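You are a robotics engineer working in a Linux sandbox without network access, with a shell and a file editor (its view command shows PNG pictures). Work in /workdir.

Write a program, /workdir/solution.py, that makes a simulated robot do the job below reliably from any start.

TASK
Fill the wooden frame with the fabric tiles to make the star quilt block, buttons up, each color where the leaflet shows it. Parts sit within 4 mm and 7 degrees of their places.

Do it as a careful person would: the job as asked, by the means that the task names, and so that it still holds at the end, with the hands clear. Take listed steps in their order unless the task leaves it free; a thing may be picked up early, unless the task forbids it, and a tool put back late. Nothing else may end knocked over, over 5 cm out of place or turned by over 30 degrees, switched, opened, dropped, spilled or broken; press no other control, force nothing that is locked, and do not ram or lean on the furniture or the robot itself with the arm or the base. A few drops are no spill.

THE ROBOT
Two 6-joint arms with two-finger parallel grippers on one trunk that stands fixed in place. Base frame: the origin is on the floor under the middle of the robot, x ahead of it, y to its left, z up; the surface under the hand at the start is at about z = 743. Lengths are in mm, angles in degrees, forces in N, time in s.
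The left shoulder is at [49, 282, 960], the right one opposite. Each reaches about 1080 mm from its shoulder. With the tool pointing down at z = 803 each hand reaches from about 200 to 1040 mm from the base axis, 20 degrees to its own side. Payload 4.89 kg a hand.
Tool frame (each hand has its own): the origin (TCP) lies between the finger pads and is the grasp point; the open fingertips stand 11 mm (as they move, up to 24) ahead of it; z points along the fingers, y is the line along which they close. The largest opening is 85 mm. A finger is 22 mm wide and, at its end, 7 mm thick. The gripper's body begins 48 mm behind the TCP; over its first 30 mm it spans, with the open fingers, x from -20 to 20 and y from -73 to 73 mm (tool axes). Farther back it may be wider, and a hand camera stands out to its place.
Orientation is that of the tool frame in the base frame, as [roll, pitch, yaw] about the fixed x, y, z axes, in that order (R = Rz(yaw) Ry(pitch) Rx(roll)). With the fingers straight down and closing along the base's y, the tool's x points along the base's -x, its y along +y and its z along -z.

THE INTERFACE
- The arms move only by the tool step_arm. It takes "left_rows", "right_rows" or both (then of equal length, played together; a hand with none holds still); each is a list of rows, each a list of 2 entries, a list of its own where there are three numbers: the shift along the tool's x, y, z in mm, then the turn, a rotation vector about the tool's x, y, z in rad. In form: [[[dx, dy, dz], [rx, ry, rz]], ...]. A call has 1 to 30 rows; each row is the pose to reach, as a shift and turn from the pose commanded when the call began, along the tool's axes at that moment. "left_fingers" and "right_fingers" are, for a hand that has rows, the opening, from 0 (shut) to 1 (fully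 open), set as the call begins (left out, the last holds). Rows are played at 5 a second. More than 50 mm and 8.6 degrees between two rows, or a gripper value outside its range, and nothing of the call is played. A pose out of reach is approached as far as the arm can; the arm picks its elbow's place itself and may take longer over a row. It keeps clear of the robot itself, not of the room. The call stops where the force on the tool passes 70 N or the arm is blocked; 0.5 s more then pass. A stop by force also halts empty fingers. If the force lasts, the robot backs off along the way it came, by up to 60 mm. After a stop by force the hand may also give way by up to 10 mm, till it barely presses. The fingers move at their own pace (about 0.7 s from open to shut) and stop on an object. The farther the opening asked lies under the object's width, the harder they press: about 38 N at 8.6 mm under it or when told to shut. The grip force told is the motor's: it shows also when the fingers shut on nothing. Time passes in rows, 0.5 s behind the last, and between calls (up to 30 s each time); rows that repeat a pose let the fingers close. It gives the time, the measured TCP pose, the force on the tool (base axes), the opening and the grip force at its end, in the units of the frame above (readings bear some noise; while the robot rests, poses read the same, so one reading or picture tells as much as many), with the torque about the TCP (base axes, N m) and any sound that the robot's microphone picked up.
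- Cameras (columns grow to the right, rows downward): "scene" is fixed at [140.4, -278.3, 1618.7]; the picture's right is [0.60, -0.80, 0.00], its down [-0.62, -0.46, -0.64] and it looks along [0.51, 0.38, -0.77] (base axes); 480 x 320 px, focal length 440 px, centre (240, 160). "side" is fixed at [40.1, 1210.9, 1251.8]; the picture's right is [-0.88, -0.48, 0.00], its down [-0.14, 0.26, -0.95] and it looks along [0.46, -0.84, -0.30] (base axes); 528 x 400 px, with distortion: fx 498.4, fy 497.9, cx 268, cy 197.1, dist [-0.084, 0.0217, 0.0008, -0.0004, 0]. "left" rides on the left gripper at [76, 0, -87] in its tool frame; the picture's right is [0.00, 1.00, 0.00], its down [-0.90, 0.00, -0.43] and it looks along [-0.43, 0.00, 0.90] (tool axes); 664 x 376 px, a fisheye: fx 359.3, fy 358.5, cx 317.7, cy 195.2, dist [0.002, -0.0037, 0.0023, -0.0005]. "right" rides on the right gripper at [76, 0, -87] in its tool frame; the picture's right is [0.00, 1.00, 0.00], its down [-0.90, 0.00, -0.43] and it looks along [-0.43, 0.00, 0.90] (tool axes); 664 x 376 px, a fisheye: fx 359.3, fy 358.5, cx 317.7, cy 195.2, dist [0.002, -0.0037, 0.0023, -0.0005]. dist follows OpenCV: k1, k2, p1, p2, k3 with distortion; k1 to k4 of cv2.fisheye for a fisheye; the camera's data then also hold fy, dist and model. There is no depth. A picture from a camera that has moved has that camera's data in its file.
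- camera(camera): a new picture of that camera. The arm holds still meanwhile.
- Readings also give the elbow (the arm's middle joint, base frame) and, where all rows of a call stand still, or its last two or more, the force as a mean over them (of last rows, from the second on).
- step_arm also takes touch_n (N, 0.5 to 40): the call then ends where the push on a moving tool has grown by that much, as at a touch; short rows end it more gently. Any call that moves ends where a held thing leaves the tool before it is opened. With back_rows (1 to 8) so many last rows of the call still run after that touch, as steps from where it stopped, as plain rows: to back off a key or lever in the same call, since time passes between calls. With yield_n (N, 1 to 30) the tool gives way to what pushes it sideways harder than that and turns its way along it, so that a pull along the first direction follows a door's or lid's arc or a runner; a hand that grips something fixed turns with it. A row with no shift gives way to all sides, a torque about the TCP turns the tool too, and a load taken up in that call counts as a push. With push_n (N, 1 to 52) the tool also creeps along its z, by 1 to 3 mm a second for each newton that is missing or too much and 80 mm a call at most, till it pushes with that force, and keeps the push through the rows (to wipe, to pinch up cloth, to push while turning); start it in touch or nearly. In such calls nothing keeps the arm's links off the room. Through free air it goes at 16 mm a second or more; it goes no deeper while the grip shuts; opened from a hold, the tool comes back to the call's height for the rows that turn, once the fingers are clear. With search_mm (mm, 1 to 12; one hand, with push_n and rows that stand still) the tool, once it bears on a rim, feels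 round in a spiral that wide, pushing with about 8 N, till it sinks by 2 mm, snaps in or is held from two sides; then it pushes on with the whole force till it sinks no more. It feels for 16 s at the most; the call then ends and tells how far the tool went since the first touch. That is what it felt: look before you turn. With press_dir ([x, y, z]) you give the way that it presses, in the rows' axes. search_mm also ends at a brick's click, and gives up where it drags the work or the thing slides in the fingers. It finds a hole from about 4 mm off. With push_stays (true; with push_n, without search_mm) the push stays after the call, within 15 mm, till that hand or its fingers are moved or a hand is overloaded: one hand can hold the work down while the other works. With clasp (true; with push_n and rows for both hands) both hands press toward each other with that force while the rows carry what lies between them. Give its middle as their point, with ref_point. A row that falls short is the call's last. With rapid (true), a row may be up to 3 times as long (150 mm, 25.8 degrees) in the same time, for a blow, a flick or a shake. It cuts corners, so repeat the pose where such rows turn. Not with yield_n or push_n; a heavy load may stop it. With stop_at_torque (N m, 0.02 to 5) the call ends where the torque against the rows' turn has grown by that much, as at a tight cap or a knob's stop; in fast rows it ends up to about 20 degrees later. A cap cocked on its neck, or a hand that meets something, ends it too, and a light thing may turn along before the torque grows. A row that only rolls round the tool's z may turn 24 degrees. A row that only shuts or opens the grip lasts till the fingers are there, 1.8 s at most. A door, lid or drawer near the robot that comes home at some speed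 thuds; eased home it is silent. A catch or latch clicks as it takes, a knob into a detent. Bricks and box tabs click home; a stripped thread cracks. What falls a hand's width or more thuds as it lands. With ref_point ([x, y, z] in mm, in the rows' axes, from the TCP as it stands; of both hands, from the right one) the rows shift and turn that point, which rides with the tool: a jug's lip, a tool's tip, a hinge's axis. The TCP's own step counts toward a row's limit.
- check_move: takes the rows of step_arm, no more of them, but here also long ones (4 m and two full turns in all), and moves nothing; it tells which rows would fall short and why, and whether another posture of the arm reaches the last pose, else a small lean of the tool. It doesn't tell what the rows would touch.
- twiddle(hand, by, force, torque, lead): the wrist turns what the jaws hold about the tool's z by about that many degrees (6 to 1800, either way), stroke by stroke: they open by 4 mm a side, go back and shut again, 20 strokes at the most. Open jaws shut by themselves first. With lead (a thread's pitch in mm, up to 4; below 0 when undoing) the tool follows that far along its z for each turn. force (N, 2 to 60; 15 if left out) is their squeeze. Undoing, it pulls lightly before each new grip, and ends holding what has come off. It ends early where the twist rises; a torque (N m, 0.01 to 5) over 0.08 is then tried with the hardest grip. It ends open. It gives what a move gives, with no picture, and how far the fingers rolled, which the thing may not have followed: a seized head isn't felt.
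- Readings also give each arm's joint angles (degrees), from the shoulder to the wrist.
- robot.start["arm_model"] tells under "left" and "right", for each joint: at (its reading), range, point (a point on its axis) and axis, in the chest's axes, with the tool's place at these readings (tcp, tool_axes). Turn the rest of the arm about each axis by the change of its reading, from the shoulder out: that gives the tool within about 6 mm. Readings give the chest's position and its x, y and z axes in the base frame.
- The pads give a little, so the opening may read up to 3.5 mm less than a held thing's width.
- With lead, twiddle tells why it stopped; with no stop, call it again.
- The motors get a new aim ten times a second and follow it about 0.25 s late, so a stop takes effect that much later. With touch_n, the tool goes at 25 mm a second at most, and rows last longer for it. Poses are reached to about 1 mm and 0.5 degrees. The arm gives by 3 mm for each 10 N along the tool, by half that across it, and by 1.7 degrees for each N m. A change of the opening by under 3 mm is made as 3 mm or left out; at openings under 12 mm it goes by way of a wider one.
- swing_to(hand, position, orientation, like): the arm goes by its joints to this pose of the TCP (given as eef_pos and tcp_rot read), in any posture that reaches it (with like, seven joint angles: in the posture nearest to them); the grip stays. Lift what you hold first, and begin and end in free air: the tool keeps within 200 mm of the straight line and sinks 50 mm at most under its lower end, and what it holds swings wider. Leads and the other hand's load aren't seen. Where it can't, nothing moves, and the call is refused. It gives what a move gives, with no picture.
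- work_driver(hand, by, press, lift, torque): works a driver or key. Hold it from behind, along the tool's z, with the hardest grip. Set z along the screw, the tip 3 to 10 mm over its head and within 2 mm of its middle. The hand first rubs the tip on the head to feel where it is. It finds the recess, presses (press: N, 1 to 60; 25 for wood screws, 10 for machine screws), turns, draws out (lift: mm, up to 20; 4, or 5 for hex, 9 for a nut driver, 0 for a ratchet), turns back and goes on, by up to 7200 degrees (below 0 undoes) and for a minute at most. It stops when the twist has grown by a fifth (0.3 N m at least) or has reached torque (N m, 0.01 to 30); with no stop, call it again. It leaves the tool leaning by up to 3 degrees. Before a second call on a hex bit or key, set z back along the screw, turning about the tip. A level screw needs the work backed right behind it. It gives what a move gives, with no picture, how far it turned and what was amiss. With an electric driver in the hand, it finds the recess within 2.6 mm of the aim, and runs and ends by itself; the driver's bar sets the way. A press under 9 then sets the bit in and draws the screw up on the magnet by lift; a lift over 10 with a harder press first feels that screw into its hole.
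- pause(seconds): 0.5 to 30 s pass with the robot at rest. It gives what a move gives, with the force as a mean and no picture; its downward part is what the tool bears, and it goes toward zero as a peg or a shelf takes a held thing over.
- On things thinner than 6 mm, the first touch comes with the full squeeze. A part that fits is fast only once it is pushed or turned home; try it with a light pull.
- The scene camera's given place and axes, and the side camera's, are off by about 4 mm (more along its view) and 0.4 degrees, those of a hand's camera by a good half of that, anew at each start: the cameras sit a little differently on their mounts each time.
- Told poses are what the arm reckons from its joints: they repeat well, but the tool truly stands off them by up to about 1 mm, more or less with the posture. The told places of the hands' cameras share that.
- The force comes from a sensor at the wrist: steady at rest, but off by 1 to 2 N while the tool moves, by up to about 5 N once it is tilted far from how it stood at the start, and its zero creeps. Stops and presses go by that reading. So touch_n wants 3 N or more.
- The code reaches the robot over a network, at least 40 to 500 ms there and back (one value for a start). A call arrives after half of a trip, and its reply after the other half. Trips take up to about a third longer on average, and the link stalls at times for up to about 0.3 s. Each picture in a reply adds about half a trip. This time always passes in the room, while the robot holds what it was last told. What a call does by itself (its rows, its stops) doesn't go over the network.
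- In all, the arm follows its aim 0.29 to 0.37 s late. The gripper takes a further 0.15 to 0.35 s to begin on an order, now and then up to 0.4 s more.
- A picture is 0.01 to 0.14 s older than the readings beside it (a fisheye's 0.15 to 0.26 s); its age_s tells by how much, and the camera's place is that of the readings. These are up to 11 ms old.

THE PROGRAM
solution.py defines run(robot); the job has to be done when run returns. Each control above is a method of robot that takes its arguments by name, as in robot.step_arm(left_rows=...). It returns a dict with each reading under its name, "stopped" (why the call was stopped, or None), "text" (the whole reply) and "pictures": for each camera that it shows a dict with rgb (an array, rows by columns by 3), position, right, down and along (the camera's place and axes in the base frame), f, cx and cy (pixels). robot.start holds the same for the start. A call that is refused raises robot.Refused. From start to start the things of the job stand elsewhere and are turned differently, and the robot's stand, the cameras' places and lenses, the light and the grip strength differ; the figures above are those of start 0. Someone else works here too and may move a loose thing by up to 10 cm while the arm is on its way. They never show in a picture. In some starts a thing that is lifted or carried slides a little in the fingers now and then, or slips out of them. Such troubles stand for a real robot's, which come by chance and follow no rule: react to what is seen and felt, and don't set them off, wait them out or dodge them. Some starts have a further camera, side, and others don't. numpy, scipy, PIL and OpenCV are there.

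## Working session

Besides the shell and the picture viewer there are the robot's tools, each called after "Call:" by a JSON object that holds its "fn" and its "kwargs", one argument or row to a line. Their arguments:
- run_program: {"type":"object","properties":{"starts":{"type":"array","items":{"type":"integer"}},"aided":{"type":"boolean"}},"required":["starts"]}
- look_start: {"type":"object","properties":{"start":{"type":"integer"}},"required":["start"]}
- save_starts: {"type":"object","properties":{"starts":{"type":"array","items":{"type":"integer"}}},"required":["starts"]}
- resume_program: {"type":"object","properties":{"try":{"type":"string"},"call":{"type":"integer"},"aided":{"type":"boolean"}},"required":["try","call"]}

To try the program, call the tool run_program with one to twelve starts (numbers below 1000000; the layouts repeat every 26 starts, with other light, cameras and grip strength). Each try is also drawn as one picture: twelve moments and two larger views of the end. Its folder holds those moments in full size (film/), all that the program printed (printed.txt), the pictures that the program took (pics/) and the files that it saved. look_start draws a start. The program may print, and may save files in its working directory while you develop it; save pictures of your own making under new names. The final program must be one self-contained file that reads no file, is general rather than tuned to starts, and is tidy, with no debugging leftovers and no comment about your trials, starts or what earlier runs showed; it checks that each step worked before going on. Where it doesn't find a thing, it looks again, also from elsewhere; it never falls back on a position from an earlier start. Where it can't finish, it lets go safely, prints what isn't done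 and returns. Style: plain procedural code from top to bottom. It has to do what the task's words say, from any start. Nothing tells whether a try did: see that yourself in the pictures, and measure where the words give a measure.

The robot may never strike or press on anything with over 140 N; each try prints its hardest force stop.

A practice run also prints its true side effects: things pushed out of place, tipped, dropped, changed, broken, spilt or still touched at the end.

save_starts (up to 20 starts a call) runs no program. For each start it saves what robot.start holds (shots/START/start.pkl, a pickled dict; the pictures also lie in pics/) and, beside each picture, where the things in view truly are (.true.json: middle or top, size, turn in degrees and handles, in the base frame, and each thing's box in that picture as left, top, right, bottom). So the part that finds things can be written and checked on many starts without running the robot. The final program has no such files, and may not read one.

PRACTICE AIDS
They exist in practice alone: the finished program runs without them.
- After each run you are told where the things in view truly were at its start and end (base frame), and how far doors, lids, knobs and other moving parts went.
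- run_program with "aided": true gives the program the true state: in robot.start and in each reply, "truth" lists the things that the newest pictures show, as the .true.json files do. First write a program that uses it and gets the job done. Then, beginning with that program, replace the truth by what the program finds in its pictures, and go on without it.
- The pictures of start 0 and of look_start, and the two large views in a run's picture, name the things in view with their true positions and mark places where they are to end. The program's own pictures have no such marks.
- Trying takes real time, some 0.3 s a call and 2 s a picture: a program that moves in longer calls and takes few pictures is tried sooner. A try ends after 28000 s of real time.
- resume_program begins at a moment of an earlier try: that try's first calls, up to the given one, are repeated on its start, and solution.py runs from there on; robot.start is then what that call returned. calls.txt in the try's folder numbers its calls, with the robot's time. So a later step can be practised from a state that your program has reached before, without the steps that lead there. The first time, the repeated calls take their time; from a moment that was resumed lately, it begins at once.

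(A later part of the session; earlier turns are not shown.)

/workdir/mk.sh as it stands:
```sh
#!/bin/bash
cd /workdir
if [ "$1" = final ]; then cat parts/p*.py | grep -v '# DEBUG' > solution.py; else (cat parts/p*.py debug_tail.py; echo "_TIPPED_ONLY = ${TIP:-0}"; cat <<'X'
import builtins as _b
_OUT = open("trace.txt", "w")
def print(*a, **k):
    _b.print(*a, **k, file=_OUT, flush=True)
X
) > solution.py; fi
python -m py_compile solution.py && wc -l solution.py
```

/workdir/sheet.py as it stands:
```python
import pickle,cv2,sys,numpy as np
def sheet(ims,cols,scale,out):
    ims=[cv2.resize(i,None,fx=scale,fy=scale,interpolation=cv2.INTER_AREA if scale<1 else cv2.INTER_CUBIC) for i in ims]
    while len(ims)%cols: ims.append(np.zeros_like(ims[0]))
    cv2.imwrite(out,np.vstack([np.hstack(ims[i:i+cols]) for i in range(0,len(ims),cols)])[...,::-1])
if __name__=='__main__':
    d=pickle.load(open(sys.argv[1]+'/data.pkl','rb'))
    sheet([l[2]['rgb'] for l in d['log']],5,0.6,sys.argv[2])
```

Call:
{"fn": "run_program", "kwargs": {
  "starts": [123,124,125,126,127,128,129,130,131,132,133,136]
}}

```text
start 123: the program ran to its end; ended at 556 s after 298 calls; force stops 0; side effects: none; picture: runs/017_start123/film.png
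truly, at the start (base frame, mm): block frame middle [759.0, 173.0, 764.0], turned -93.0 degrees; large square tile middle [909.0, 454.0, 768.0], turned -82.0 degrees; small square tile middle [893.0, 320.0, 768.0], turned -157.0 degrees; small square tile middle [577.0, 517.0, 758.0], turned 89.0 degrees; small square tile middle [631.0, -36.0, 768.0], turned 49.0 degrees; small square tile middle [768.0, -185.0, 768.0], turned -88.0 degrees; large triangle tile middle [592.0, 337.0, 760.0], turned 164.0 degrees; large triangle tile middle [750.0, 484.0, 768.0], turned -97.0 degrees; large triangle tile middle [854.0, -22.0, 768.0], turned -90.0 degrees; large triangle tile middle [539.0, -141.0, 758.0], turned -5.0 degrees; small triangle tile middle [800.0, 341.0, 768.0], turned 2.0 degrees; small triangle tile middle [571.0, 61.0, 758.0], turned 13.0 degrees; small triangle tile middle [834.0, -90.0, 768.0], turned 79.0 degrees; small triangle tile middle [723.0, -68.0, 768.0], turned -13.0 degrees; small triangle tile middle [739.0, 389.0, 768.0], turned -85.0 degrees; small triangle tile middle [789.0, -3.0, 768.0], turned -99.0 degrees
truly, at the end (base frame, mm): block frame middle [759.0, 173.0, 764.0], turned -93.0 degrees; large square tile middle [759.0, 173.0, 776.0], turned -92.0 degrees; small square tile middle [823.0, 102.0, 776.0], turned 177.0 degrees; small square tile middle [830.0, 238.0, 776.0], turned 87.0 degrees; small square tile middle [694.0, 244.0, 776.0], turned 87.0 degrees; small square tile middle [688.0, 108.0, 776.0], turned -92.0 degrees; large triangle tile middle [691.0, 176.0, 776.0], turned 87.0 degrees; large triangle tile middle [756.0, 105.0, 776.0], turned 177.0 degrees; large triangle tile middle [827.0, 170.0, 776.0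], turned -93.0 degrees; large triangle tile middle [763.0, 241.0, 776.0], turned -2.0 degrees; small triangle tile middle [827.0, 193.0, 776.0], turned -92.0 degrees; small triangle tile middle [778.0, 105.0, 776.0], turned 177.0 degrees; small triangle tile middle [691.0, 154.0, 776.0], turned 87.0 degrees; small triangle tile middle [739.0, 243.0, 776.0], turned -3.0 degrees; small triangle tile middle [692.0, 200.0, 776.0], turned 177.0 degrees; small triangle tile middle [826.0, 147.0, 776.0], turned -3.0 degrees
The star block is laid.

start 124: the program ran to its end; ended at 598 s after 321 calls; force stops 0; side effects: none; picture: runs/017_start124/film.png
truly, at the start (base frame, mm): block frame middle [744.0, 168.0, 757.0], turned -86.0 degrees; large square tile middle [821.0, 441.0, 761.0], turned 177.0 degrees; small square tile middle [832.0, 342.0, 761.0], turned -80.0 degrees; small square tile middle [588.0, 533.0, 761.0], turned 138.0 degrees; small square tile middle [649.0, -44.0, 761.0], turned 136.0 degrees; small square tile middle [774.0, -195.0, 761.0], turned 158.0 degrees; large triangle tile middle [567.0, 387.0, 757.0], turned 73.0 degrees; large triangle tile middle [712.0, 498.0, 761.0], turned 117.0 degrees; large triangle tile middle [861.0, -15.0, 761.0], turned -83.0 degrees; large triangle tile middle [619.0, -157.0, 761.0], turned -102.0 degrees; small triangle tile middle [766.0, 340.0, 761.0], turned 9.0 degrees; small triangle tile middle [553.0, 14.0, 751.0], turned -86.0 degrees; small triangle tile middle [848.0, -85.0, 761.0], turned 86.0 degrees; small triangle tile middle [540.0, -53.0, 751.0], turned 133.0 degrees; small triangle tile middle [652.0, 392.0, 761.0], turned -149.0 degrees; small triangle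 tile middle [794.0, -4.0, 761.0], turned -92.0 degrees
truly, at the end (base frame, mm): block frame middle [744.0, 168.0, 757.0], turned -86.0 degrees; large square tile middle [744.0, 169.0, 769.0], turned -176.0 degrees; small square tile middle [807.0, 240.0, 769.0], turned -86.0 degrees; small square tile middle [816.0, 105.0, 769.0], turned 94.0 degrees; small square tile middle [671.0, 231.0, 769.0], turned -176.0 degrees; small square tile middle [680.0, 96.0, 769.0], turned -176.0 degrees; large triangle tile middle [740.0, 236.0, 769.0], turned 4.0 degrees; large triangle tile middle [676.0, 163.0, 769.0], turned 94.0 degrees; large triangle tile middle [749.0, 101.0, 769.0], turned -177.0 degrees; large triangle tile middle [812.0, 173.0, 769.0], turned -86.0 degrees; small triangle tile middle [716.0, 235.0, 769.0], turned 4.0 degrees; small triangle tile middle [810.0, 196.0, 769.0], turned -87.0 degrees; small triangle tile middle [679.0, 141.0, 769.0], turned 94.0 degrees; small triangle tile middle [772.0, 102.0, 769.0], turned -176.0 degrees; small triangle tile middle [675.0, 186.0, 769.0], turned -176.0 degrees; small triangle tile middle [726.0, 99.0, 769.0], turned -86.0 degrees
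A blue tile could not be taken where it was seen; looking again.
The star block is laid.

start 125: the program ran to its end; ended at 543 s after 297 calls; force stops 0; side effects: none; picture: runs/017_start125/film.png
truly, at the start (base frame, mm): block frame middle [834.0, -1.0, 761.0], turned -95.0 degrees; large square tile middle [979.0, 332.0, 765.0], turned 54.0 degrees; small square tile middle [949.0, 157.0, 765.0], turned -89.0 degrees; small square tile middle [855.0, 346.0, 765.0], turned -133.0 degrees; small square tile middle [682.0, -147.0, 765.0], turned 101.0 degrees; small square tile middle [774.0, -342.0, 765.0], turned -175.0 degrees; large triangle tile middle [649.0, 160.0, 755.0], turned -70.0 degrees; large triangle tile middle [689.0, 317.0, 755.0], turned 102.0 degrees; large triangle tile middle [920.0, -200.0, 765.0], turned -92.0 degrees; large triangle tile middle [630.0, -327.0, 755.0], turned 51.0 degrees; small triangle tile middle [882.0, 165.0, 765.0], turned 0.0 degrees; small triangle tile middle [638.0, -222.0, 755.0], turned -4.0 degrees; small triangle tile middle [897.0, -268.0, 765.0], turned 77.0 degrees; small triangle tile middle [787.0, -241.0, 765.0], turned -15.0 degrees; small triangle tile middle [824.0, 215.0, 765.0], turned -87.0 degrees; small triangle tile middle [855.0, -179.0, 765.0], turned -101.0 degrees
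truly, at the end (base frame, mm): block frame middle [834.0, -1.0, 761.0], turned -95.0 degrees; large square tile middle [834.0, -1.0, 773.0], turned -5.0 degrees; small square tile middle [908.0, 60.0, 773.0], turned -96.0 degrees; small square tile middle [772.0, 73.0, 773.0], turned 175.0 degrees; small square tile middle [895.0, -75.0, 773.0], turned 85.0 degrees; small square tile middle [760.0, -63.0, 773.0], turned 175.0 degrees; large triangle tile middle [839.0, 67.0, 773.0], turned -5.0 degrees; large triangle tile middle [766.0, 5.0, 773.0], turned 85.0 degrees; large triangle tile middle [901.0, -8.0, 773.0], turned -95.0 degrees; large triangle tile middle [827.0, -69.0, 773.0], turned 175.0 degrees; small triangle tile middle [903.0, 16.0, 773.0], turned -96.0 degrees; small triangle tile middle [816.0, 69.0, 773.0], turned -5.0 degrees; small triangle tile middle [850.0, -71.0, 773.0], turned 175.0 degrees; small triangle tile middle [764.0, -18.0, 773.0], turned 84.0 degrees; small triangle tile middle [863.0, 65.0, 773.0], turned 83.0 degrees; small triangle tile middle [805.0, -66.0, 773.0], turned -94.0 degrees
The star block is laid.

start 126: the program ran to its end; ended at 646 s after 308 calls; force stops 0; side effects: none; picture: runs/017_start126/film.png
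truly, at the start (base frame, mm): block frame middle [749.0, 302.0, 768.0], turned -84.0 degrees; large square tile middle [854.0, 587.0, 772.0], turned 103.0 degrees; small square tile middle [866.0, 466.0, 772.0], turned -159.0 degrees; small square tile middle [582.0, 616.0, 772.0], turned -156.0 degrees; small square tile middle [570.0, 401.0, 767.0], turned 168.0 degrees; small square tile middle [785.0, -47.0, 772.0], turned 23.0 degrees; large triangle tile middle [629.0, 490.0, 772.0], turned 92.0 degrees; large triangle tile middle [725.0, 566.0, 772.0], turned 172.0 degrees; large triangle tile middle [872.0, 123.0, 772.0], turned -81.0 degrees; large triangle tile middle [619.0, 18.0, 767.0], turned -125.0 degrees; small triangle tile middle [765.0, 474.0, 772.0], turned 11.0 degrees; small triangle tile middle [714.0, 83.0, 772.0], turned 123.0 degrees; small triangle tile middle [862.0, 52.0, 772.0], turned 88.0 degrees; small triangle tile middle [617.0, 104.0, 771.0], turned -87.0 degrees; small triangle tile middle [557.0, 506.0, 767.0], turned 26.0 degrees; small triangle tile middle [804.0, 131.0, 772.0], turned -90.0 degrees
truly, at the end (base frame, mm): block frame middle [749.0, 302.0, 768.0], turned -84.0 degrees; large square tile middle [750.0, 301.0, 780.0], turned 96.0 degrees; small square tile middle [824.0, 240.0, 780.0], turned -174.0 degrees; small square tile middle [810.0, 376.0, 780.0], turned -174.0 degrees; small square tile middle [675.0, 363.0, 780.0], turned -174.0 degrees; small square tile middle [689.0, 227.0, 780.0], turned 6.0 degrees; large triangle tile middle [681.0, 294.0, 780.0], turned 96.0 degrees; large triangle tile middle [756.0, 234.0, 780.0], turned -174.0 degrees; large triangle tile middle [743.0, 369.0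, 780.0], turned 6.0 degrees; large triangle tile middle [817.0, 308.0, 780.0], turned -84.0 degrees; small triangle tile middle [720.0, 367.0, 780.0], turned 6.0 degrees; small triangle tile middle [779.0, 236.0, 780.0], turned -175.0 degrees; small triangle tile middle [686.0, 272.0, 780.0], turned 96.0 degrees; small triangle tile middle [815.0, 331.0, 780.0], turned -84.0 degrees; small triangle tile middle [819.0, 285.0, 780.0], turned 6.0 degrees; small triangle tile middle [679.0, 317.0, 780.0], turned -175.0 degrees
The star block is laid.

start 127: the program ran to its end; ended at 600 s after 332 calls; force stops 0; side effects: none; picture: runs/017_start127/film.png
truly, at the start (base frame, mm): block frame middle [808.0, 161.0, 763.0], turned -94.0 degrees; large square tile middle [899.0, 495.0, 767.0], turned -168.0 degrees; small square tile middle [924.0, 349.0, 767.0], turned -125.0 degrees; small square tile middle [694.0, 437.0, 767.0], turned -12.0 degrees; small square tile middle [596.0, -82.0, 757.0], turned -152.0 degrees; small square tile middle [775.0, -173.0, 767.0], turned 64.0 degrees; large triangle tile middle [603.0, 310.0, 757.0], turned -107.0 degrees; large triangle tile middle [801.0, 489.0, 767.0], turned 81.0 degrees; large triangle tile middle [897.0, -37.0, 767.0], turned -91.0 degrees; large triangle tile middle [617.0, 48.0, 757.0], turned 113.0 degrees; small triangle tile middle [855.0, 328.0, 767.0], turned 1.0 degrees; small triangle tile middle [717.0, -52.0, 767.0], turned 144.0 degrees; small triangle tile middle [875.0, -105.0, 767.0], turned 78.0 degrees; small triangle tile middle [598.0, -195.0, 757.0], turned 141.0 degrees; small triangle tile middle [795.0, 377.0, 767.0], turned -86.0 degrees; small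 triangle tile middle [833.0, -16.0, 767.0], turned -100.0 degrees
truly, at the end (base frame, mm): block frame middle [808.0, 161.0, 763.0], turned -94.0 degrees; large square tile middle [810.0, 161.0, 775.0], turned 176.0 degrees; small square tile middle [871.0, 88.0, 775.0], turned 176.0 degrees; small square tile middle [746.0, 234.0, 775.0], turned -5.0 degrees; small square tile middle [882.0, 224.0, 775.0], turned -94.0 degrees; small square tile middle [735.0, 99.0, 775.0], turned 85.0 degrees; large triangle tile middle [876.0, 156.0, 775.0], turned -94.0 degrees; large triangle tile middle [815.0, 229.0, 775.0], turned -4.0 degrees; large triangle tile middle [803.0, 93.0, 775.0], turned 176.0 degrees; large triangle tile middle [740.0, 167.0, 775.0], turned 86.0 degrees; small triangle tile middle [790.0, 230.0, 775.0], turned -4.0 degrees; small triangle tile middle [826.0, 91.0, 775.0], turned 176.0 degrees; small triangle tile middle [739.0, 143.0, 775.0], turned 85.0 degrees; small triangle tile middle [878.0, 179.0, 775.0], turned -94.0 degrees; small triangle tile middle [743.0, 189.0, 775.0], turned 175.0 degrees; small triangle tile middle [875.0, 133.0, 775.0], turned -4.0 degrees
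The star block is laid.

start 128: the program ran to its end; ended at 1399 s after 776 calls; force stops 0; side effects: none; picture: runs/017_start128/film.png
truly, at the start (base frame, mm): block frame middle [706.0, 159.0, 753.0], turned -91.0 degrees; large square tile middle [842.0, 447.0, 757.0], turned -139.0 degrees; small square tile middle [833.0, 339.0, 757.0], turned -52.0 degrees; small square tile middle [566.0, 512.0, 757.0], turned -160.0 degrees; small square tile middle [519.0, -173.0, 747.0], turned 34.0 degrees; small square tile middle [729.0, -219.0, 757.0], turned -75.0 degrees; large triangle tile middle [639.0, 343.0, 757.0], turned 24.0 degrees; large triangle tile middle [686.0, 470.0, 757.0], turned -95.0 degrees; large triangle tile middle [808.0, -32.0, 757.0], turned -88.0 degrees; large triangle tile middle [539.0, -14.0, 747.0], turned 129.0 degrees; small triangle tile middle [741.0, 329.0, 757.0], turned 4.0 degrees; small triangle tile middle [643.0, -4.0, 757.0], turned 38.0 degrees; small triangle tile middle [791.0, -101.0, 757.0], turned 81.0 degrees; small triangle tile middle [630.0, -109.0, 757.0], turned 3.0 degrees; small triangle tile middle [539.0, 282.0, 747.0], turned 4.0 degrees; small triangle tile middle [742.0, -16.0, 757.0], turned -97.0 degrees
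truly, at the end (base frame, mm): block frame middle [707.0, 159.0, 753.0], turned -91.0 degrees; large square tile middle [708.0, 159.0, 765.0], turned 179.0 degrees; small square tile middle [776.0, 227.0, 765.0], turned 89.0 degrees; small square tile middle [641.0, 228.0, 765.0], turned 179.0 degrees; small square tile middle [774.0, 91.0, 765.0], turned 90.0 degrees; small square tile middle [638.0, 92.0, 765.0], turned -1.0 degrees; large triangle tile middle [707.0, 227.0, 765.0], turned 0.0 degrees; large triangle tile middle [775.0, 159.0, 765.0], turned -91.0 degrees; large triangle tile middle [708.0, 91.0, 765.0], turned 179.0 degrees; large triangle tile middle [639.0, 159.0, 765.0], turned 89.0 degrees; small triangle tile middle [775.0, 182.0, 765.0], turned -91.0 degrees; small triangle tile middle [640.0, 136.0, 765.0], turned 90.0 degrees; small triangle tile middle [730.0, 91.0, 765.0], turned 180.0 degrees; small triangle tile middle [685.0, 228.0, 765.0], turned -1.0 degrees; small triangle tile middle [775.0, 135.0, 765.0], turned 0.0 degrees; small triangle tile middle [685.0, 91.0, 765.0], turned -91.0 degrees
A green tile needs a new grip; it will be taken up again.
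A green tile needs a new grip; it will be taken up again.
A green tile needs a new grip; it will be taken up again.
A green tile could not be taken where it was seen; looking again.
A green tile needs a new grip; it will be taken up again.
A green tile needs a new grip; it will be taken up again.
A green tile needs a new grip; it will be taken up again.
A green tile needs a new grip; it will be taken up again.
A green tile needs a new grip; it will be taken up again.
A green tile needs a new grip; it will be taken up again.
A green tile needs a new grip; it will be taken up again.
A green tile needs a new grip; it will be taken up again.
A green tile needs a new grip; it will be taken up again.
A green tile needs a new grip; it will be taken up again.
A green tile needs a new grip; it will be taken up again.
The star block is laid.

start 129: the program ran to its end; ended at 646 s after 368 calls; force stops 0; side effects: none; picture: runs/017_start129/film.png
truly, at the start (base frame, mm): block frame middle [778.0, 186.0, 754.0], turned -94.0 degrees; large square tile middle [954.0, 490.0, 757.0], turned 97.0 degrees; small square tile middle [891.0, 346.0, 758.0], turned -88.0 degrees; small square tile middle [636.0, 526.0, 753.0], turned -131.0 degrees; small square tile middle [608.0, 323.0, 748.0], turned -153.0 degrees; small square tile middle [781.0, -150.0, 758.0], turned -101.0 degrees; large triangle tile middle [727.0, 389.0, 758.0], turned -80.0 degrees; large triangle tile middle [722.0, 529.0, 758.0], turned 91.0 degrees; large triangle tile middle [867.0, -12.0, 758.0], turned -91.0 degrees; large triangle tile middle [644.0, -101.0, 758.0], turned 82.0 degrees; small triangle tile middle [827.0, 400.0, 758.0], turned -14.0 degrees;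 small triangle tile middle [605.0, 15.0, 754.0], turned 77.0 degrees; small triangle tile middle [844.0, -80.0, 758.0], turned 78.0 degrees; small triangle tile middle [556.0, -101.0, 748.0], turned -32.0 degrees; small triangle tile middle [610.0, 431.0, 748.0], turned 173.0 degrees; small triangle tile middle [802.0, 9.0, 758.0], turned -100.0 degrees
truly, at the end (base frame, mm): block frame middle [778.0, 186.0, 754.0], turned -95.0 degrees; large square tile middle [778.0, 186.0, 766.0], turned 86.0 degrees; small square tile middle [717.0, 259.0, 766.0], turned -95.0 degrees; small square tile middle [840.0, 113.0, 766.0], turned 175.0 degrees; small square tile middle [851.0, 247.0, 766.0], turned 175.0 degrees; small square tile middle [705.0, 124.0, 766.0], turned -95.0 degrees; large triangle tile middle [846.0, 180.0, 766.0], turned -94.0 degrees; large triangle tile middle [710.0, 191.0, 766.0], turned 86.0 degrees; large triangle tile middle [783.0, 254.0, 766.0], turned -5.0 degrees; large triangle tile middle [773.0, 118.0, 766.0], turned 175.0 degrees; small triangle tile middle [848.0, 202.0, 766.0], turned -94.0 degrees; small triangle tile middle [795.0, 116.0, 766.0], turned 175.0 degrees; small triangle tile middle [710.0, 169.0, 766.0], turned 86.0 degrees; small triangle tile middle [762.0, 255.0, 766.0], turned -5.0 degrees; small triangle tile middle [713.0, 214.0, 766.0], turned 176.0 degrees; small triangle tile middle [751.0, 120.0, 766.0], turned -95.0 degrees
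A cream tile needs a new grip; it will be taken up again.
The star block is laid.

start 130: the program ran to its end; ended at 519 s after 307 calls; force stops 0; side effects: none; picture: runs/017_start130/film.png
truly, at the start (base frame, mm): block frame middle [705.0, 153.0, 767.0], turned -92.0 degrees; large square tile middle [843.0, 428.0, 771.0], turned -5.0 degrees; small square tile middle [812.0, 317.0, 771.0], turned -86.0 degrees; small square tile middle [727.0, 415.0, 771.0], turned 27.0 degrees; small square tile middle [548.0, -8.0, 769.0], turned 145.0 degrees; small square tile middle [722.0, -183.0, 771.0], turned -99.0 degrees; large triangle tile middle [539.0, 374.0, 764.0], turned 6.0 degrees; large triangle tile middle [706.0, 506.0, 771.0], turned 3.0 degrees; large triangle tile middle [802.0, -41.0, 771.0], turned -89.0 degrees; large triangle tile middle [614.0, -212.0, 771.0], turned -104.0 degrees; small triangle tile middle [745.0, 322.0, 771.0], turned 3.0 degrees; small triangle tile middle [519.0, -106.0, 761.0], turned -91.0 degrees; small triangle tile middle [782.0, -110.0, 771.0], turned 80.0 degrees; small triangle tile middle [671.0, -88.0, 771.0], turned -12.0 degrees; small triangle tile middle [531.0, 308.0, 761.0], turned 141.0 degrees; small triangle tile middle [736.0, -23.0, 771.0], turned -98.0 degrees
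truly, at the end (base frame, mm): block frame middle [705.0, 153.0, 767.0], turned -92.0 degrees; large square tile middle [705.0, 154.0, 779.0], turned -2.0 degrees; small square tile middle [776.0, 219.0, 779.0], turned -92.0 degrees; small square tile middle [770.0, 82.0, 779.0], turned -2.0 degrees; small square tile middle [640.0, 224.0, 779.0], turned 178.0 degrees; small square tile middle [634.0, 88.0, 779.0], turned -92.0 degrees; large triangle tile middle [637.0, 156.0, 779.0], turned 88.0 degrees; large triangle tile middle [709.0, 221.0, 779.0], turned -2.0 degrees; large triangle tile middle [703.0, 85.0, 779.0], turned 178.0 degrees; large triangle tile middle [773.0, 151.0, 779.0], turned -92.0 degrees; small triangle tile middle [686.0, 222.0, 779.0], turned -3.0 degrees; small triangle tile middle [774.0, 174.0, 779.0], turned -92.0 degrees; small triangle tile middle [725.0, 84.0, 779.0], turned 177.0 degrees; small triangle tile middle [637.0, 133.0, 779.0], turned 88.0 degrees; small triangle tile middle [731.0, 220.0, 779.0], turned 88.0 degrees; small triangle tile middle [681.0, 87.0, 779.0], turned -93.0 degrees
The star block is laid.

start 131: the program ran to its end; ended at 571 s after 346 calls; force stops 0; side effects: none; picture: runs/017_start131/film.png
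truly, at the start (base frame, mm): block frame middle [765.0, 278.0, 757.0], turned -87.0 degrees; large square tile middle [834.0, 629.0, 761.0], turned 86.0 degrees; small square tile middle [826.0, 447.0, 761.0], turned 11.0 degrees; small square tile middle [614.0, 569.0, 761.0], turned 53.0 degrees; small square tile middle [673.0, 103.0, 761.0], turned -83.0 degrees; small square tile middle [770.0, -111.0, 759.0], turned 25.0 degrees; large triangle tile middle [566.0, 385.0, 751.0], turned -92.0 degrees; large triangle tile middle [728.0, 587.0, 761.0], turned -91.0 degrees; large triangle tile middle [878.0, 92.0, 761.0], turned -84.0 degrees; large triangle tile middle [675.0, -36.0, 761.0], turned 97.0 degrees; small triangle tile middle [759.0, 458.0, 761.0], turned -65.0 degrees; small triangle tile middle [593.0, -27.0, 751.0], turned 151.0 degrees; small triangle tile middle [864.0, 22.0, 761.0], turned 85.0 degrees; small triangle tile middle [593.0, 133.0, 751.0], turned 81.0 degrees; small triangle tile middle [542.0, 473.0, 751.0], turned 161.0 degrees; small triangle tile middle [811.0, 105.0, 761.0], turned -93.0 degrees
truly, at the end (base frame, mm): block frame middle [765.0, 278.0, 757.0], turned -87.0 degrees; large square tile middle [766.0, 278.0, 769.0], turned 93.0 degrees; small square tile middle [694.0, 343.0, 769.0], turned 3.0 degrees; small square tile middle [836.0, 213.0, 769.0], turned 3.0 degrees; small square tile middle [830.0, 349.0, 769.0], turned -87.0 degrees; small square tile middle [701.0, 207.0, 769.0], turned 93.0 degrees; large triangle tile middle [833.0, 282.0, 769.0], turned -88.0 degrees; large triangle tile middle [769.0, 210.0, 769.0], turned -177.0 degrees; large triangle tile middle [762.0, 346.0, 769.0],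 turned 3.0 degrees; large triangle tile middle [698.0, 274.0, 769.0], turned 92.0 degrees; small triangle tile middle [833.0, 304.0, 769.0], turned -88.0 degrees; small triangle tile middle [792.0, 210.0, 769.0], turned -177.0 degrees; small triangle tile middle [700.0, 252.0, 769.0], turned 92.0 degrees; small triangle tile middle [740.0, 344.0, 769.0], turned 2.0 degrees; small triangle tile middle [834.0, 257.0, 769.0], turned 3.0 degrees; small triangle tile middle [747.0, 208.0, 769.0], turned -88.0 degrees
A green tile needs a new grip; it will be taken up again.
A green tile could not be taken where it was seen; looking again.
A cream tile has slipped out; it will be taken up again.
A cream tile could not be taken where it was seen; looking again.
The star block is laid.

start 132: the program ran to its end; ended at 584 s after 317 calls; force stops 0; side effects: none; picture: runs/017_start132/film.png
truly, at the start (base frame, mm): block frame middle [870.0, 68.0, 754.0], turned -97.0 degrees; large square tile middle [998.0, 340.0, 757.0], turned -140.0 degrees; small square tile middle [989.0, 223.0, 757.0], turned -91.0 degrees; small square tile middle [843.0, 408.0, 757.0], turned -115.0 degrees; small square tile middle [773.0, -134.0, 757.0], turned 35.0 degrees; small square tile middle [824.0, -297.0, 757.0], turned -48.0 degrees; large triangle tile middle [688.0, 264.0, 747.0], turned 5.0 degrees; large triangle tile middle [706.0, 388.0, 747.0], turned -90.0 degrees; large triangle tile middle [950.0, -133.0, 757.0], turned -94.0 degrees; large triangle tile middle [656.0, -285.0, 747.0], turned 118.0 degrees; small triangle tile middle [923.0, 233.0, 757.0], turned -2.0 degrees; small triangle tile middle [683.0, -34.0, 747.0], turned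 -33.0 degrees; small triangle tile middle [925.0, -200.0, 757.0], turned 75.0 degrees; small triangle tile middle [625.0, -165.0, 747.0], turned 78.0 degrees; small triangle tile middle [866.0, 285.0, 757.0], turned -89.0 degrees; small triangle tile middle [886.0, -110.0, 757.0], turned -103.0 degrees
truly, at the end (base frame, mm): block frame middle [870.0, 68.0, 754.0], turned -97.0 degrees; large square tile middle [870.0, 68.0, 765.0], turned 173.0 degrees; small square tile middle [929.0, -8.0, 765.0], turned -97.0 degrees; small square tile middle [810.0, 144.0, 765.0], turned -97.0 degrees; small square tile middle [946.0, 128.0, 765.0], turned 83.0 degrees; small square tile middle [794.0, 10.0, 765.0], turned -7.0 degrees; large triangle tile middle [878.0, 136.0, 765.0], turned -7.0 degrees; large triangle tile middle [937.0, 60.0, 765.0], turned -97.0 degrees; large triangle tile middle [862.0, 1.0, 765.0], turned 173.0 degrees; large triangle tile middle [802.0, 76.0, 765.0], turned 83.0 degrees; small triangle tile middle [855.0, 138.0, 765.0], turned -7.0 degrees; small triangle tile middle [940.0, 83.0, 765.0], turned -97.0 degrees; small triangle tile middle [884.0, -1.0, 765.0], turned 174.0 degrees; small triangle tile middle [799.0, 54.0, 765.0], turned 83.0 degrees; small triangle tile middle [901.0, 134.0, 765.0], turned 82.0 degrees; small triangle tile middle [840.0, 4.0, 765.0], turned -97.0 degrees
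The star block is laid.

start 133: the program ran to its end; ended at 643 s after 351 calls; force stops 0; side effects: none; picture: runs/017_start133/film.png
truly, at the start (base frame, mm): block frame middle [752.0, -9.0, 765.0], turned -95.0 degrees; large square tile middle [928.0, 293.0, 768.0], turned -73.0 degrees; small square tile middle [896.0, 130.0, 769.0], turned -171.0 degrees; small square tile middle [603.0, 276.0, 759.0], turned 176.0 degrees; small square tile middle [638.0, -171.0, 769.0], turned -91.0 degrees; small square tile middle [708.0, -369.0, 769.0], turned -74.0 degrees; large triangle tile middle [667.0, 198.0, 769.0], turned 81.0 degrees; large triangle tile middle [692.0, 338.0, 769.0], turned 66.0 degrees; large triangle tile middle [840.0, -207.0, 769.0], turned -92.0 degrees; large triangle tile middle [614.0, -378.0, 769.0], turned -85.0 degrees; small triangle tile middle [799.0, 157.0, 769.0], turned 0.0 degrees; small triangle tile middle [572.0, -149.0, 764.0], turned 3.0 degrees; small triangle tile middle [895.0, -346.0, 746.0], turned -109.0 degrees; small triangle tile middle [537.0, -267.0, 759.0], turned 70.0 degrees; small triangle tile middle [740.0, 207.0, 769.0], turned -87.0 degrees; small triangle tile middle [775.0, -187.0, 769.0], turned -101.0 degrees
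truly, at the end (base frame, mm): block frame middle [752.0, -9.0, 765.0], turned -95.0 degrees; large square tile middle [752.0, -9.0, 777.0], turned -95.0 degrees; small square tile middle [690.0, 64.0, 777.0], turned 175.0 degrees; small square tile middle [825.0, 53.0, 777.0], turned 175.0 degrees; small square tile middle [678.0, -72.0, 777.0], turned -95.0 degrees; small square tile middle [814.0, -83.0, 777.0], turned -95.0 degrees; large triangle tile middle [684.0, -4.0, 777.0], turned 85.0 degrees; large triangle tile middle [757.0, 58.0, 777.0], turned -5.0 degrees; large triangle tile middle [746.0, -77.0, 777.0], turned 176.0 degrees; large triangle tile middle [820.0, -14.0, 777.0], turned -95.0 degrees; small triangle tile middle [822.0, 8.0, 777.0], turned -95.0 degrees; small triangle tile middle [734.0, 60.0, 777.0], turned -4.0 degrees; small triangle tile middle [770.0, -79.0, 777.0], turned 175.0 degrees; small triangle tile middle [683.0, -26.0, 777.0], turned 85.0 degrees; small triangle tile middle [687.0, 19.0, 777.0], turned 175.0 degrees; small triangle tile middle [724.0, -75.0, 777.0], turned -95.0 degrees
A red tile could not be taken where it was seen; looking again.
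The star block is laid.

start 136: the program ran to its end; ended at 835 s after 440 calls; force stops 0; side effects: none; picture: runs/017_start136/film.png
truly, at the start (base frame, mm): block frame middle [847.0, 139.0, 769.0], turned -96.0 degrees; large square tile middle [996.0, 482.0, 772.0], turned 170.0 degrees; small square tile middle [999.0, 327.0, 772.0], turned 150.0 degrees; small square tile middle [788.0, 495.0, 772.0], turned 131.0 degrees; small square tile middle [679.0, 38.0, 769.0], turned 177.0 degrees; small square tile middle [790.0, -194.0, 772.0], turned 90.0 degrees; large triangle tile middle [695.0, 352.0, 765.0], turned 17.0 degrees; large triangle tile middle [869.0, 462.0, 772.0], turned -120.0 degrees; large triangle tile middle [932.0, -61.0, 772.0], turned -93.0 degrees; large triangle tile middle [634.0, -190.0, 762.0], turned 42.0 degrees; small triangle tile middle [898.0, 305.0, 772.0], turned -1.0 degrees; small triangle tile middle [798.0, -27.0, 772.0], turned -104.0 degrees; small triangle tile middle [908.0, -128.0, 772.0], turned 76.0 degrees; small triangle tile middle [647.0, -53.0, 769.0], turned -171.0 degrees; small triangle tile middle [800.0, 320.0, 772.0], turned -46.0 degrees; small triangle tile middle [868.0, -39.0, 772.0], turned -102.0 degrees
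truly, at the end (base frame, mm): block frame middle [848.0, 139.0, 769.0], turned -96.0 degrees; large square tile middle [849.0, 140.0, 780.0], turned 174.0 degrees; small square tile middle [922.0, 200.0, 780.0], turned 174.0 degrees; small square tile middle [909.0, 65.0, 780.0], turned 84.0 degrees; small square tile middle [787.0, 214.0, 780.0], turned 174.0 degrees; small square tile middle [773.0, 78.0, 780.0], turned 84.0 degrees; large triangle tile middle [855.0, 207.0, 780.0], turned -6.0 degrees; large triangle tile middle [915.0, 133.0, 780.0], turned -96.0 degrees; large triangle tile middle [841.0, 72.0, 780.0], turned 174.0 degrees; large triangle tile middle [780.0, 146.0, 780.0], turned 84.0 degrees; small triangle tile middle [831.0, 209.0, 780.0], turned -5.0 degrees; small triangle tile middle [917.0, 155.0, 780.0], turned -96.0 degrees; small triangle tile middle [778.0, 123.0, 780.0], turned 84.0 degrees; small triangle tile middle [864.0, 70.0, 780.0], turned 174.0 degrees; small triangle tile middle [878.0, 205.0, 780.0], turned 84.0 degrees; small triangle tile middle [782.0, 169.0, 780.0], turned 174.0 degrees
A green tile needs a new grip; it will be taken up again.
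A green tile has slipped out; it will be taken up again.
A cream tile needs a new grip; it will be taken up again.
A blue tile needs a new grip; it will be taken up again.
A yellow tile has slipped out; it will be taken up again.
The star block is laid.
```

```bash
cd /workdir && cmp solution.py runs/017_start136/solution.py && echo "final build in place"; cp solution.py solution_017.py; ls runs/017_start128/pics/*.png | sed 's/.*\///; s/\.png//' | sort -n | sed -n 26,110p | tr '\n' ' '; echo; ls runs/016_start119/pics/*.png | sed 's/.*\///; s/\.png//' | sort -n | sed -n 44,80p | tr '\n' ' '
```

```text
final build in place
063_right 065_right 067_right 070_right 076_right 084_right 089_left 095_left 102_left 105_left 111_left 115_left 120_left 125_left 133_left 135_left 138_left 140_left 146_left 150_left 155_left 159_left 168_left 170_left 172_left 174_left 180_left 184_left 189_left 193_left 201_left 203_left 205_left 208_left 215_left 217_left 220_left 222_left 227_left 232_left 236_left 240_left 248_left 250_left 252_left 254_left 260_left 265_left 270_left 275_left 283_left 285_left 287_left 289_left 295_left 299_left 303_left 307_left 315_left 317_left 319_left 321_left 323_left 325_left 328_left 330_left 332_left 334_left 337_right 339_right 341_right 343_right 345_right 347_right 350_right 353_left 358_left 361_left 366_left 370_left 374_left 382_left 384_left 386_left 388_left 
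140_left 146_left 153_left 155_left 157_left 159_left 162_left 167_left 171_left 177_left 182_right 184_right 186_right 189_right 191_right 193_right 195_right 198_right 200_right 202_right 204_right 209_left 217_right 220_right 222_right 224_right 230_right 236_right 238_right 240_right 242_right 245_right 250_right 256_right 259_right 264_right 270_right 
```

```bash
cd /workdir && cat > t35.py <<'E'
from dev import *
from PIL import Image
ims=[]
for a in sys.argv[1:]:
    r,i=a.split(':');f=sorted(glob.glob('runs/*_start%s/pics/%03d_*.png'%(r,int(i))))[-1]
    im=np.array(Image.open(f).convert('RGB'))[60:376,150:490].copy();cv2.putText(im,a,(5,22),0,.7,(0,0,255),2);ims.append(im)
sheet(ims,4,.9,'v/a.png')
E
python t35.py 128:76 128:84 128:95 128:102 128:111 128:115 128:120 128:146 128:150 128:155 128:184 128:189 119:146 119:162 119:167 119:171
```

```text
(no output)
```

View /workdir/v/a.png

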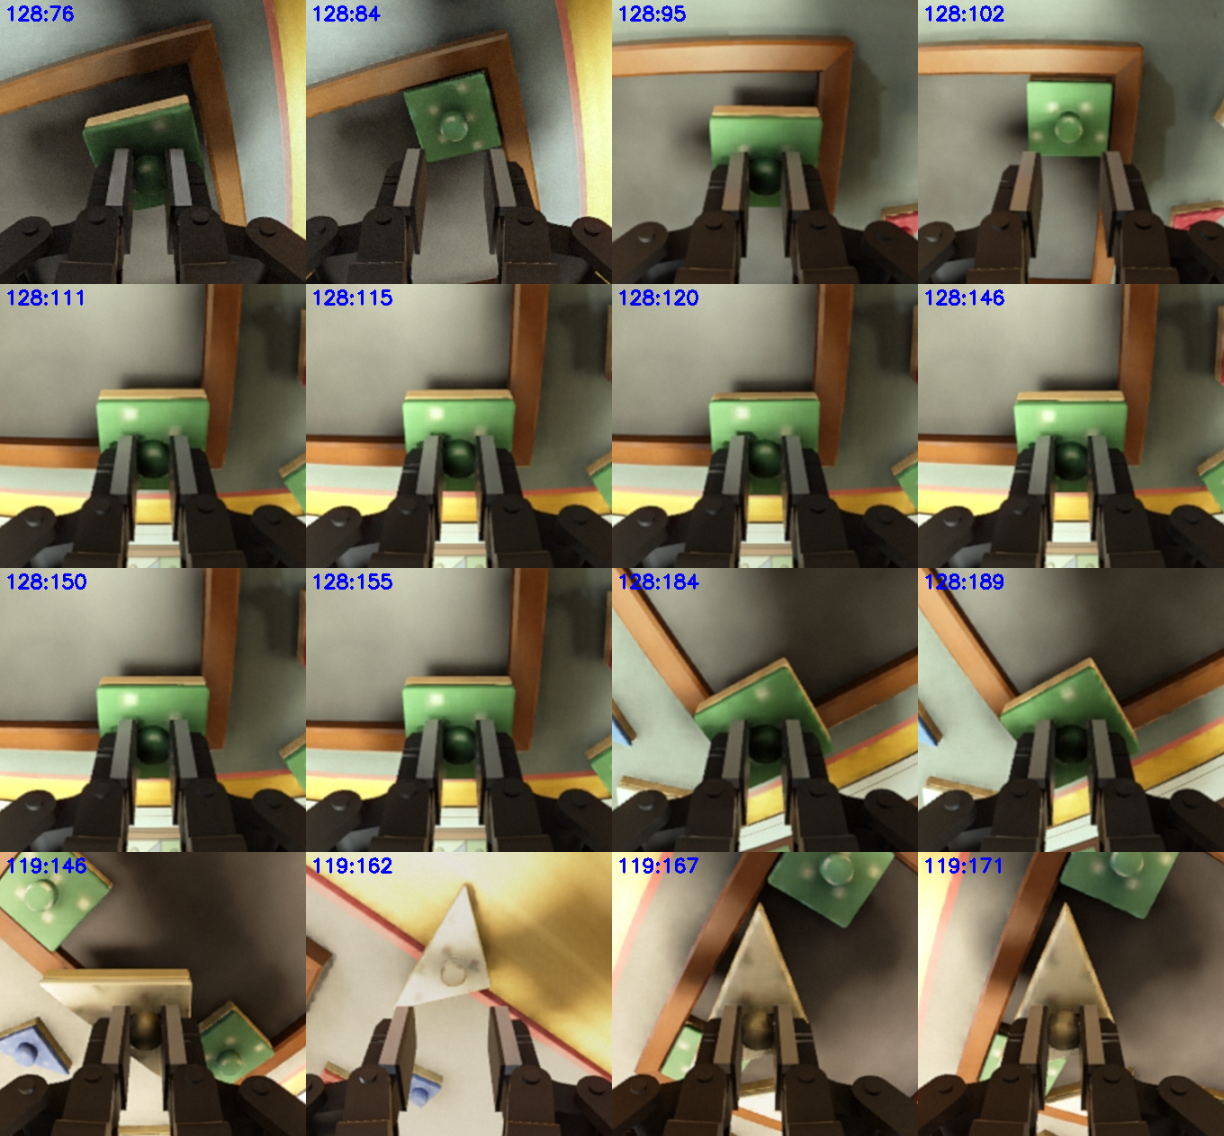

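```bash
cd /workdir && ./mk.sh
```

```text
1393 solution.py
```

Call:
{"fn": "run_program", "kwargs": {
  "starts": [128,119]
}}

```text
start 128: the program ran to its end; ended at 583 s after 323 calls; force stops 0; side effects: none; picture: runs/018_start128/film.png
truly, at the start (base frame, mm): block frame middle [706.0, 159.0, 753.0], turned -91.0 degrees; large square tile middle [842.0, 447.0, 757.0], turned -139.0 degrees; small square tile middle [833.0, 339.0, 757.0], turned -52.0 degrees; small square tile middle [566.0, 512.0, 757.0], turned -160.0 degrees; small square tile middle [519.0, -173.0, 747.0], turned 34.0 degrees; small square tile middle [729.0, -219.0, 757.0], turned -75.0 degrees; large triangle tile middle [639.0, 343.0, 757.0], turned 24.0 degrees; large triangle tile middle [686.0, 470.0, 757.0], turned -95.0 degrees; large triangle tile middle [808.0, -32.0, 757.0], turned -88.0 degrees; large triangle tile middle [539.0, -14.0, 747.0], turned 129.0 degrees; small triangle tile middle [741.0, 329.0, 757.0], turned 4.0 degrees; small triangle tile middle [643.0, -4.0, 757.0], turned 38.0 degrees; small triangle tile middle [791.0, -101.0, 757.0], turned 81.0 degrees; small triangle tile middle [630.0, -109.0, 757.0], turned 3.0 degrees; small triangle tile middle [539.0, 282.0, 747.0], turned 4.0 degrees; small triangle tile middle [742.0, -16.0, 757.0], turned -97.0 degrees
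truly, at the end (base frame, mm): block frame middle [706.0, 160.0, 753.0], turned -91.0 degrees; large square tile middle [706.0, 160.0, 765.0], turned 179.0 degrees; small square tile middle [774.0, 91.0, 765.0], turned -91.0 degrees; small square tile middle [640.0, 228.0, 765.0], turned 179.0 degrees; small square tile middle [775.0, 227.0, 765.0], turned 89.0 degrees; small square tile middle [637.0, 92.0, 765.0], turned -1.0 degrees; large triangle tile middle [707.0, 228.0, 765.0], turned -1.0 degrees; large triangle tile middle [774.0, 159.0, 765.0], turned -91.0 degrees; large triangle tile middle [707.0, 91.0, 765.0], turned 179.0 degrees; large triangle tile middle [638.0, 160.0, 765.0], turned 89.0 degrees; small triangle tile middle [775.0, 182.0, 765.0], turned -91.0 degrees; small triangle tile middle [639.0, 137.0, 765.0], turned 89.0 degrees; small triangle tile middle [729.0, 92.0, 765.0], turned 180.0 degrees; small triangle tile middle [686.0, 228.0, 765.0], turned -1.0 degrees; small triangle tile middle [774.0, 136.0, 765.0], turned -1.0 degrees; small triangle tile middle [683.0, 91.0, 765.0], turned -91.0 degrees

start 119: the program ran to its end; ended at 766 s after 401 calls; force stops 0; side effects: none; picture: runs/018_start119/film.png
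truly, at the start (base frame, mm): block frame middle [772.0, 102.0, 763.0], turned -92.0 degrees; large square tile middle [915.0, 409.0, 767.0], turned 126.0 degrees; small square tile middle [895.0, 278.0, 767.0], turned -26.0 degrees; small square tile middle [594.0, 371.0, 757.0], turned -43.0 degrees; small square tile middle [596.0, -11.0, 762.0], turned -167.0 degrees; small square tile middle [743.0, -271.0, 767.0], turned -111.0 degrees; large triangle tile middle [620.0, 281.0, 765.0], turned -175.0 degrees; large triangle tile middle [759.0, 413.0, 767.0], turned -96.0 degrees; large triangle tile middle [869.0, -92.0, 767.0], turned -89.0 degrees; large triangle tile middle [622.0, -280.0, 767.0], turned 165.0 degrees; small triangle tile middle [811.0, 270.0, 767.0], turned 3.0 degrees; small triangle tile middle [577.0, -140.0, 757.0], turned 142.0 degrees; small triangle tile middle [835.0, -262.0, 767.0], turned 131.0 degrees; small triangle tile middle [684.0, -147.0, 767.0], turned 106.0 degrees; small triangle tile middle [749.0, 317.0, 767.0], turned -84.0 degrees; small triangle tile middle [754.0, -69.0, 767.0], turned -112.0 degrees
truly, at the end (base frame, mm): block frame middle [772.0, 102.0, 763.0], turned -92.0 degrees; large square tile middle [772.0, 102.0, 775.0], turned 88.0 degrees; small square tile middle [842.0, 167.0, 775.0], turned -2.0 degrees; small square tile middle [837.0, 31.0, 775.0], turned -93.0 degrees; small square tile middle [706.0, 172.0, 775.0], turned 178.0 degrees; small square tile middle [701.0, 36.0, 775.0], turned -92.0 degrees; large triangle tile middle [704.0, 104.0, 775.0], turned 88.0 degrees; large triangle tile middle [773.0, 169.0, 775.0], turned -2.0 degrees; large triangle tile middle [770.0,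 33.0, 775.0], turned 178.0 degrees; large triangle tile middle [840.0, 100.0, 775.0], turned -92.0 degrees; small triangle tile middle [750.0, 171.0, 775.0], turned -2.0 degrees; small triangle tile middle [840.0, 122.0, 775.0], turned -92.0 degrees; small triangle tile middle [792.0, 33.0, 775.0], turned 178.0 degrees; small triangle tile middle [704.0, 81.0, 775.0], turned 88.0 degrees; small triangle tile middle [838.0, 77.0, 775.0], turned -1.0 degrees; small triangle tile middle [705.0, 127.0, 775.0], turned 177.0 degrees
```

```bash
cd /workdir && cp solution_017.py solution.py; python rep.py 119 | cut -c1-500; grep -v "found" runs/018_start128/trace.txt | sed 's/  #[0-9]*\(  #[0-9]*\)*\(  #[0-9]*\)/\2/' | cut -c1-90 | head -75
```

```text
119 t=729 plans=27 final off 1.9 yaw 1.0 sup 0.66 con 0.20 | c#44:blk9 c#45:blk8 c#57:pre0.48 c#57:w30.0 c#61:pre0.44 c#65:pre0.44 c#69:pre0.45 c#73:pre0.47 c#74:held(-0.1 -0.1 1.2 0.55) r#77:frame(-0.68 -0.65 0.03 0.64) r#81:frame(0.47 -0.58 -0.01 0.7) #107:shift blue right 14.5
  #3calibrate left [706.  159.6 743.6] -0.43 0.98
  #7calibrate right [707.5 159.  744.6] -0.85 0.97
  #9leaflet 0.88 [ 0.2  -0.22  0.2  -0.22  0.2  -0.22  0.2  -0.21] 176.0
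90 green right 0.4 True [  28. -379.   -0.] 0 to [-68. -67.] lean 0
  #24  before grip 0.86
  gripped 13.7 [ 0.   0.5 -0.4]
  #25  held [ 0.   0.1 -0. ] 0.3 0.96
  frame [ 0.02 -0.13  0.04] 0.91
  lowered [-0.2 -0.5  3.1] False
  slid [ 0.1 -0.1  3.3] False
  down [ 0.1 -0.1  0. ] True [0.7, -0.2, 0.6]
  #26  sits green [ 0.5 -0.4] 0.0 0.89 0.28
119 green left 0.0 True [-147.  351.   -0.] 0 to [-67.  68.] lean 0
  #27  before grip 0.88
  gripped 14.1 [-0.4 -0.1 -0.1]
  #28  held [-0.1  0.   0. ] -0.2 0.97
  frame [-1.16  0.89  0.38] 1.04
  lowered [0.5 0.  2.7] False
  slid [-0.3 -0.2  2.6] False
  down [-0.3 -0.5  1. ] True [0.6, -0.4, 0.2]
  #29  sits green [ 0.2 -0.5] 0.0 1.03 0.38
148 green left 0.0 True [-184. -335.   -9.] 0 to [68. 67.] lean 0
  #30  before grip 0.79
  gripped 14.1 [-0.5  0.6  0.8]
  #31  held [ 1.5 -0.1  0. ] -1.1 1.04
  frame [-0.65  0.04 -0.05] 1.04
  lowered [-0.5 -0.3  3. ] False
  slid [ 0.2 -0.9  3.1] False
  down [ 0.2 -0.5  1. ] True [-0.1, -1.0, 0.1]
  #32  sits green [ 0.1 -0.5] 0.0 0.87 0.39
172 green left 0.0 True [126. 181.   1.] 0 to [ 68. -68.] lean 0
  #33  before grip 0.9
  gripped 14.1 [-0.1  0.4 -0. ]
  #34  held [0.3 0.1 0. ] 0.1 0.99
  frame [ 0.22 -0.48  0.05] 1.01
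  lowered [ 0.4 -0.1  2.3] False
  slid [-0.6  0.7  2.3] False
  down [-0.8  0.6  1. ] True [0.1, -0.2, 0.1]
  #35  sits green [0.8 0.5] 0.5 0.72 0.39
194 cream left 0.0 True [-70. 187.   1.] 0 to [ 0. 71.] lean 0
  #36  before grip 0.88
  gripped 13.7 [ 0.4  0.2 -0. ]
  #37  held [ 1.5  0.  -0. ] -0.1 0.93
  frame [0.73 0.35 0.08] 1.04
  lowered [-0.2  0.4  2.7] False
  slid [ 0.3 -0.4  2.6] False
  down [ 0.4 -0.1  0.5] True [0.3, -0.7, 0.6]
  #38  sits cream [-0.4 -0.1] -0.8 0.93 0.53
216 cream left 0.0 True [-19. 310.   1.] 0 to [71. -0.] lean 0
  #39  before grip 0.87
  gripped 14.1 [-0.3 -0.1 -0. ]
  #40  held [0.1 0.  0. ] -0.1 0.99
  frame [-1.06 -0.32 -0.18] 1.07
  lowered [-0.1 -0.2  2.8] False
  slid [-0.6  0.8  2.6] False
  down [-0.5  0.8  1.3] True [0.3, -0.6, 1.1]
  #41  sits cream [ 0.4 -0.9] -0.2 0.82 0.71
238 cream right 0.1 True [-165. -178.   -9.] 0 to [-71.   0.] lean 0
  #42  before grip 0.85
  gripped 13.7 [-0.2 -0.   0.1]
  #43  held [-0.5  0.2 -0. ] -0.1 1.0
  frame [ 1.39 -0.53 -0.28] 0.89
  lowered [ 0.8 -0.3  2. ] False
  slid [ 0.1 -0.   2.8] False
  down [ 0.3 -0.1  0.1] True [0.3, 0.3, 1.0]
  #44  sits cream [ 0.2 -0.1] 0.0 0.94 0.73
268 cream right 0.5 True [ 110. -191.    0.] 0 to [  0. -71.] lean 0
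  #45  before grip 0.87
  gripped 13.7 [-0.8 -0.  -0.8]
  #46  held [-0.2 -0.1 -0. ] -0.0 0.96
  frame [ 1.07 -0.07  0.11] 1.02
  lowered [0.2 0.6 2.3] False
  slid [0.4 0.5 2.2] False
  down [0.1 0.6 0.1] True [0.4, 0.8, 0.2]
  #47  sits cream [ 0.6 -0.3] -0.1 1.05 0.64
```

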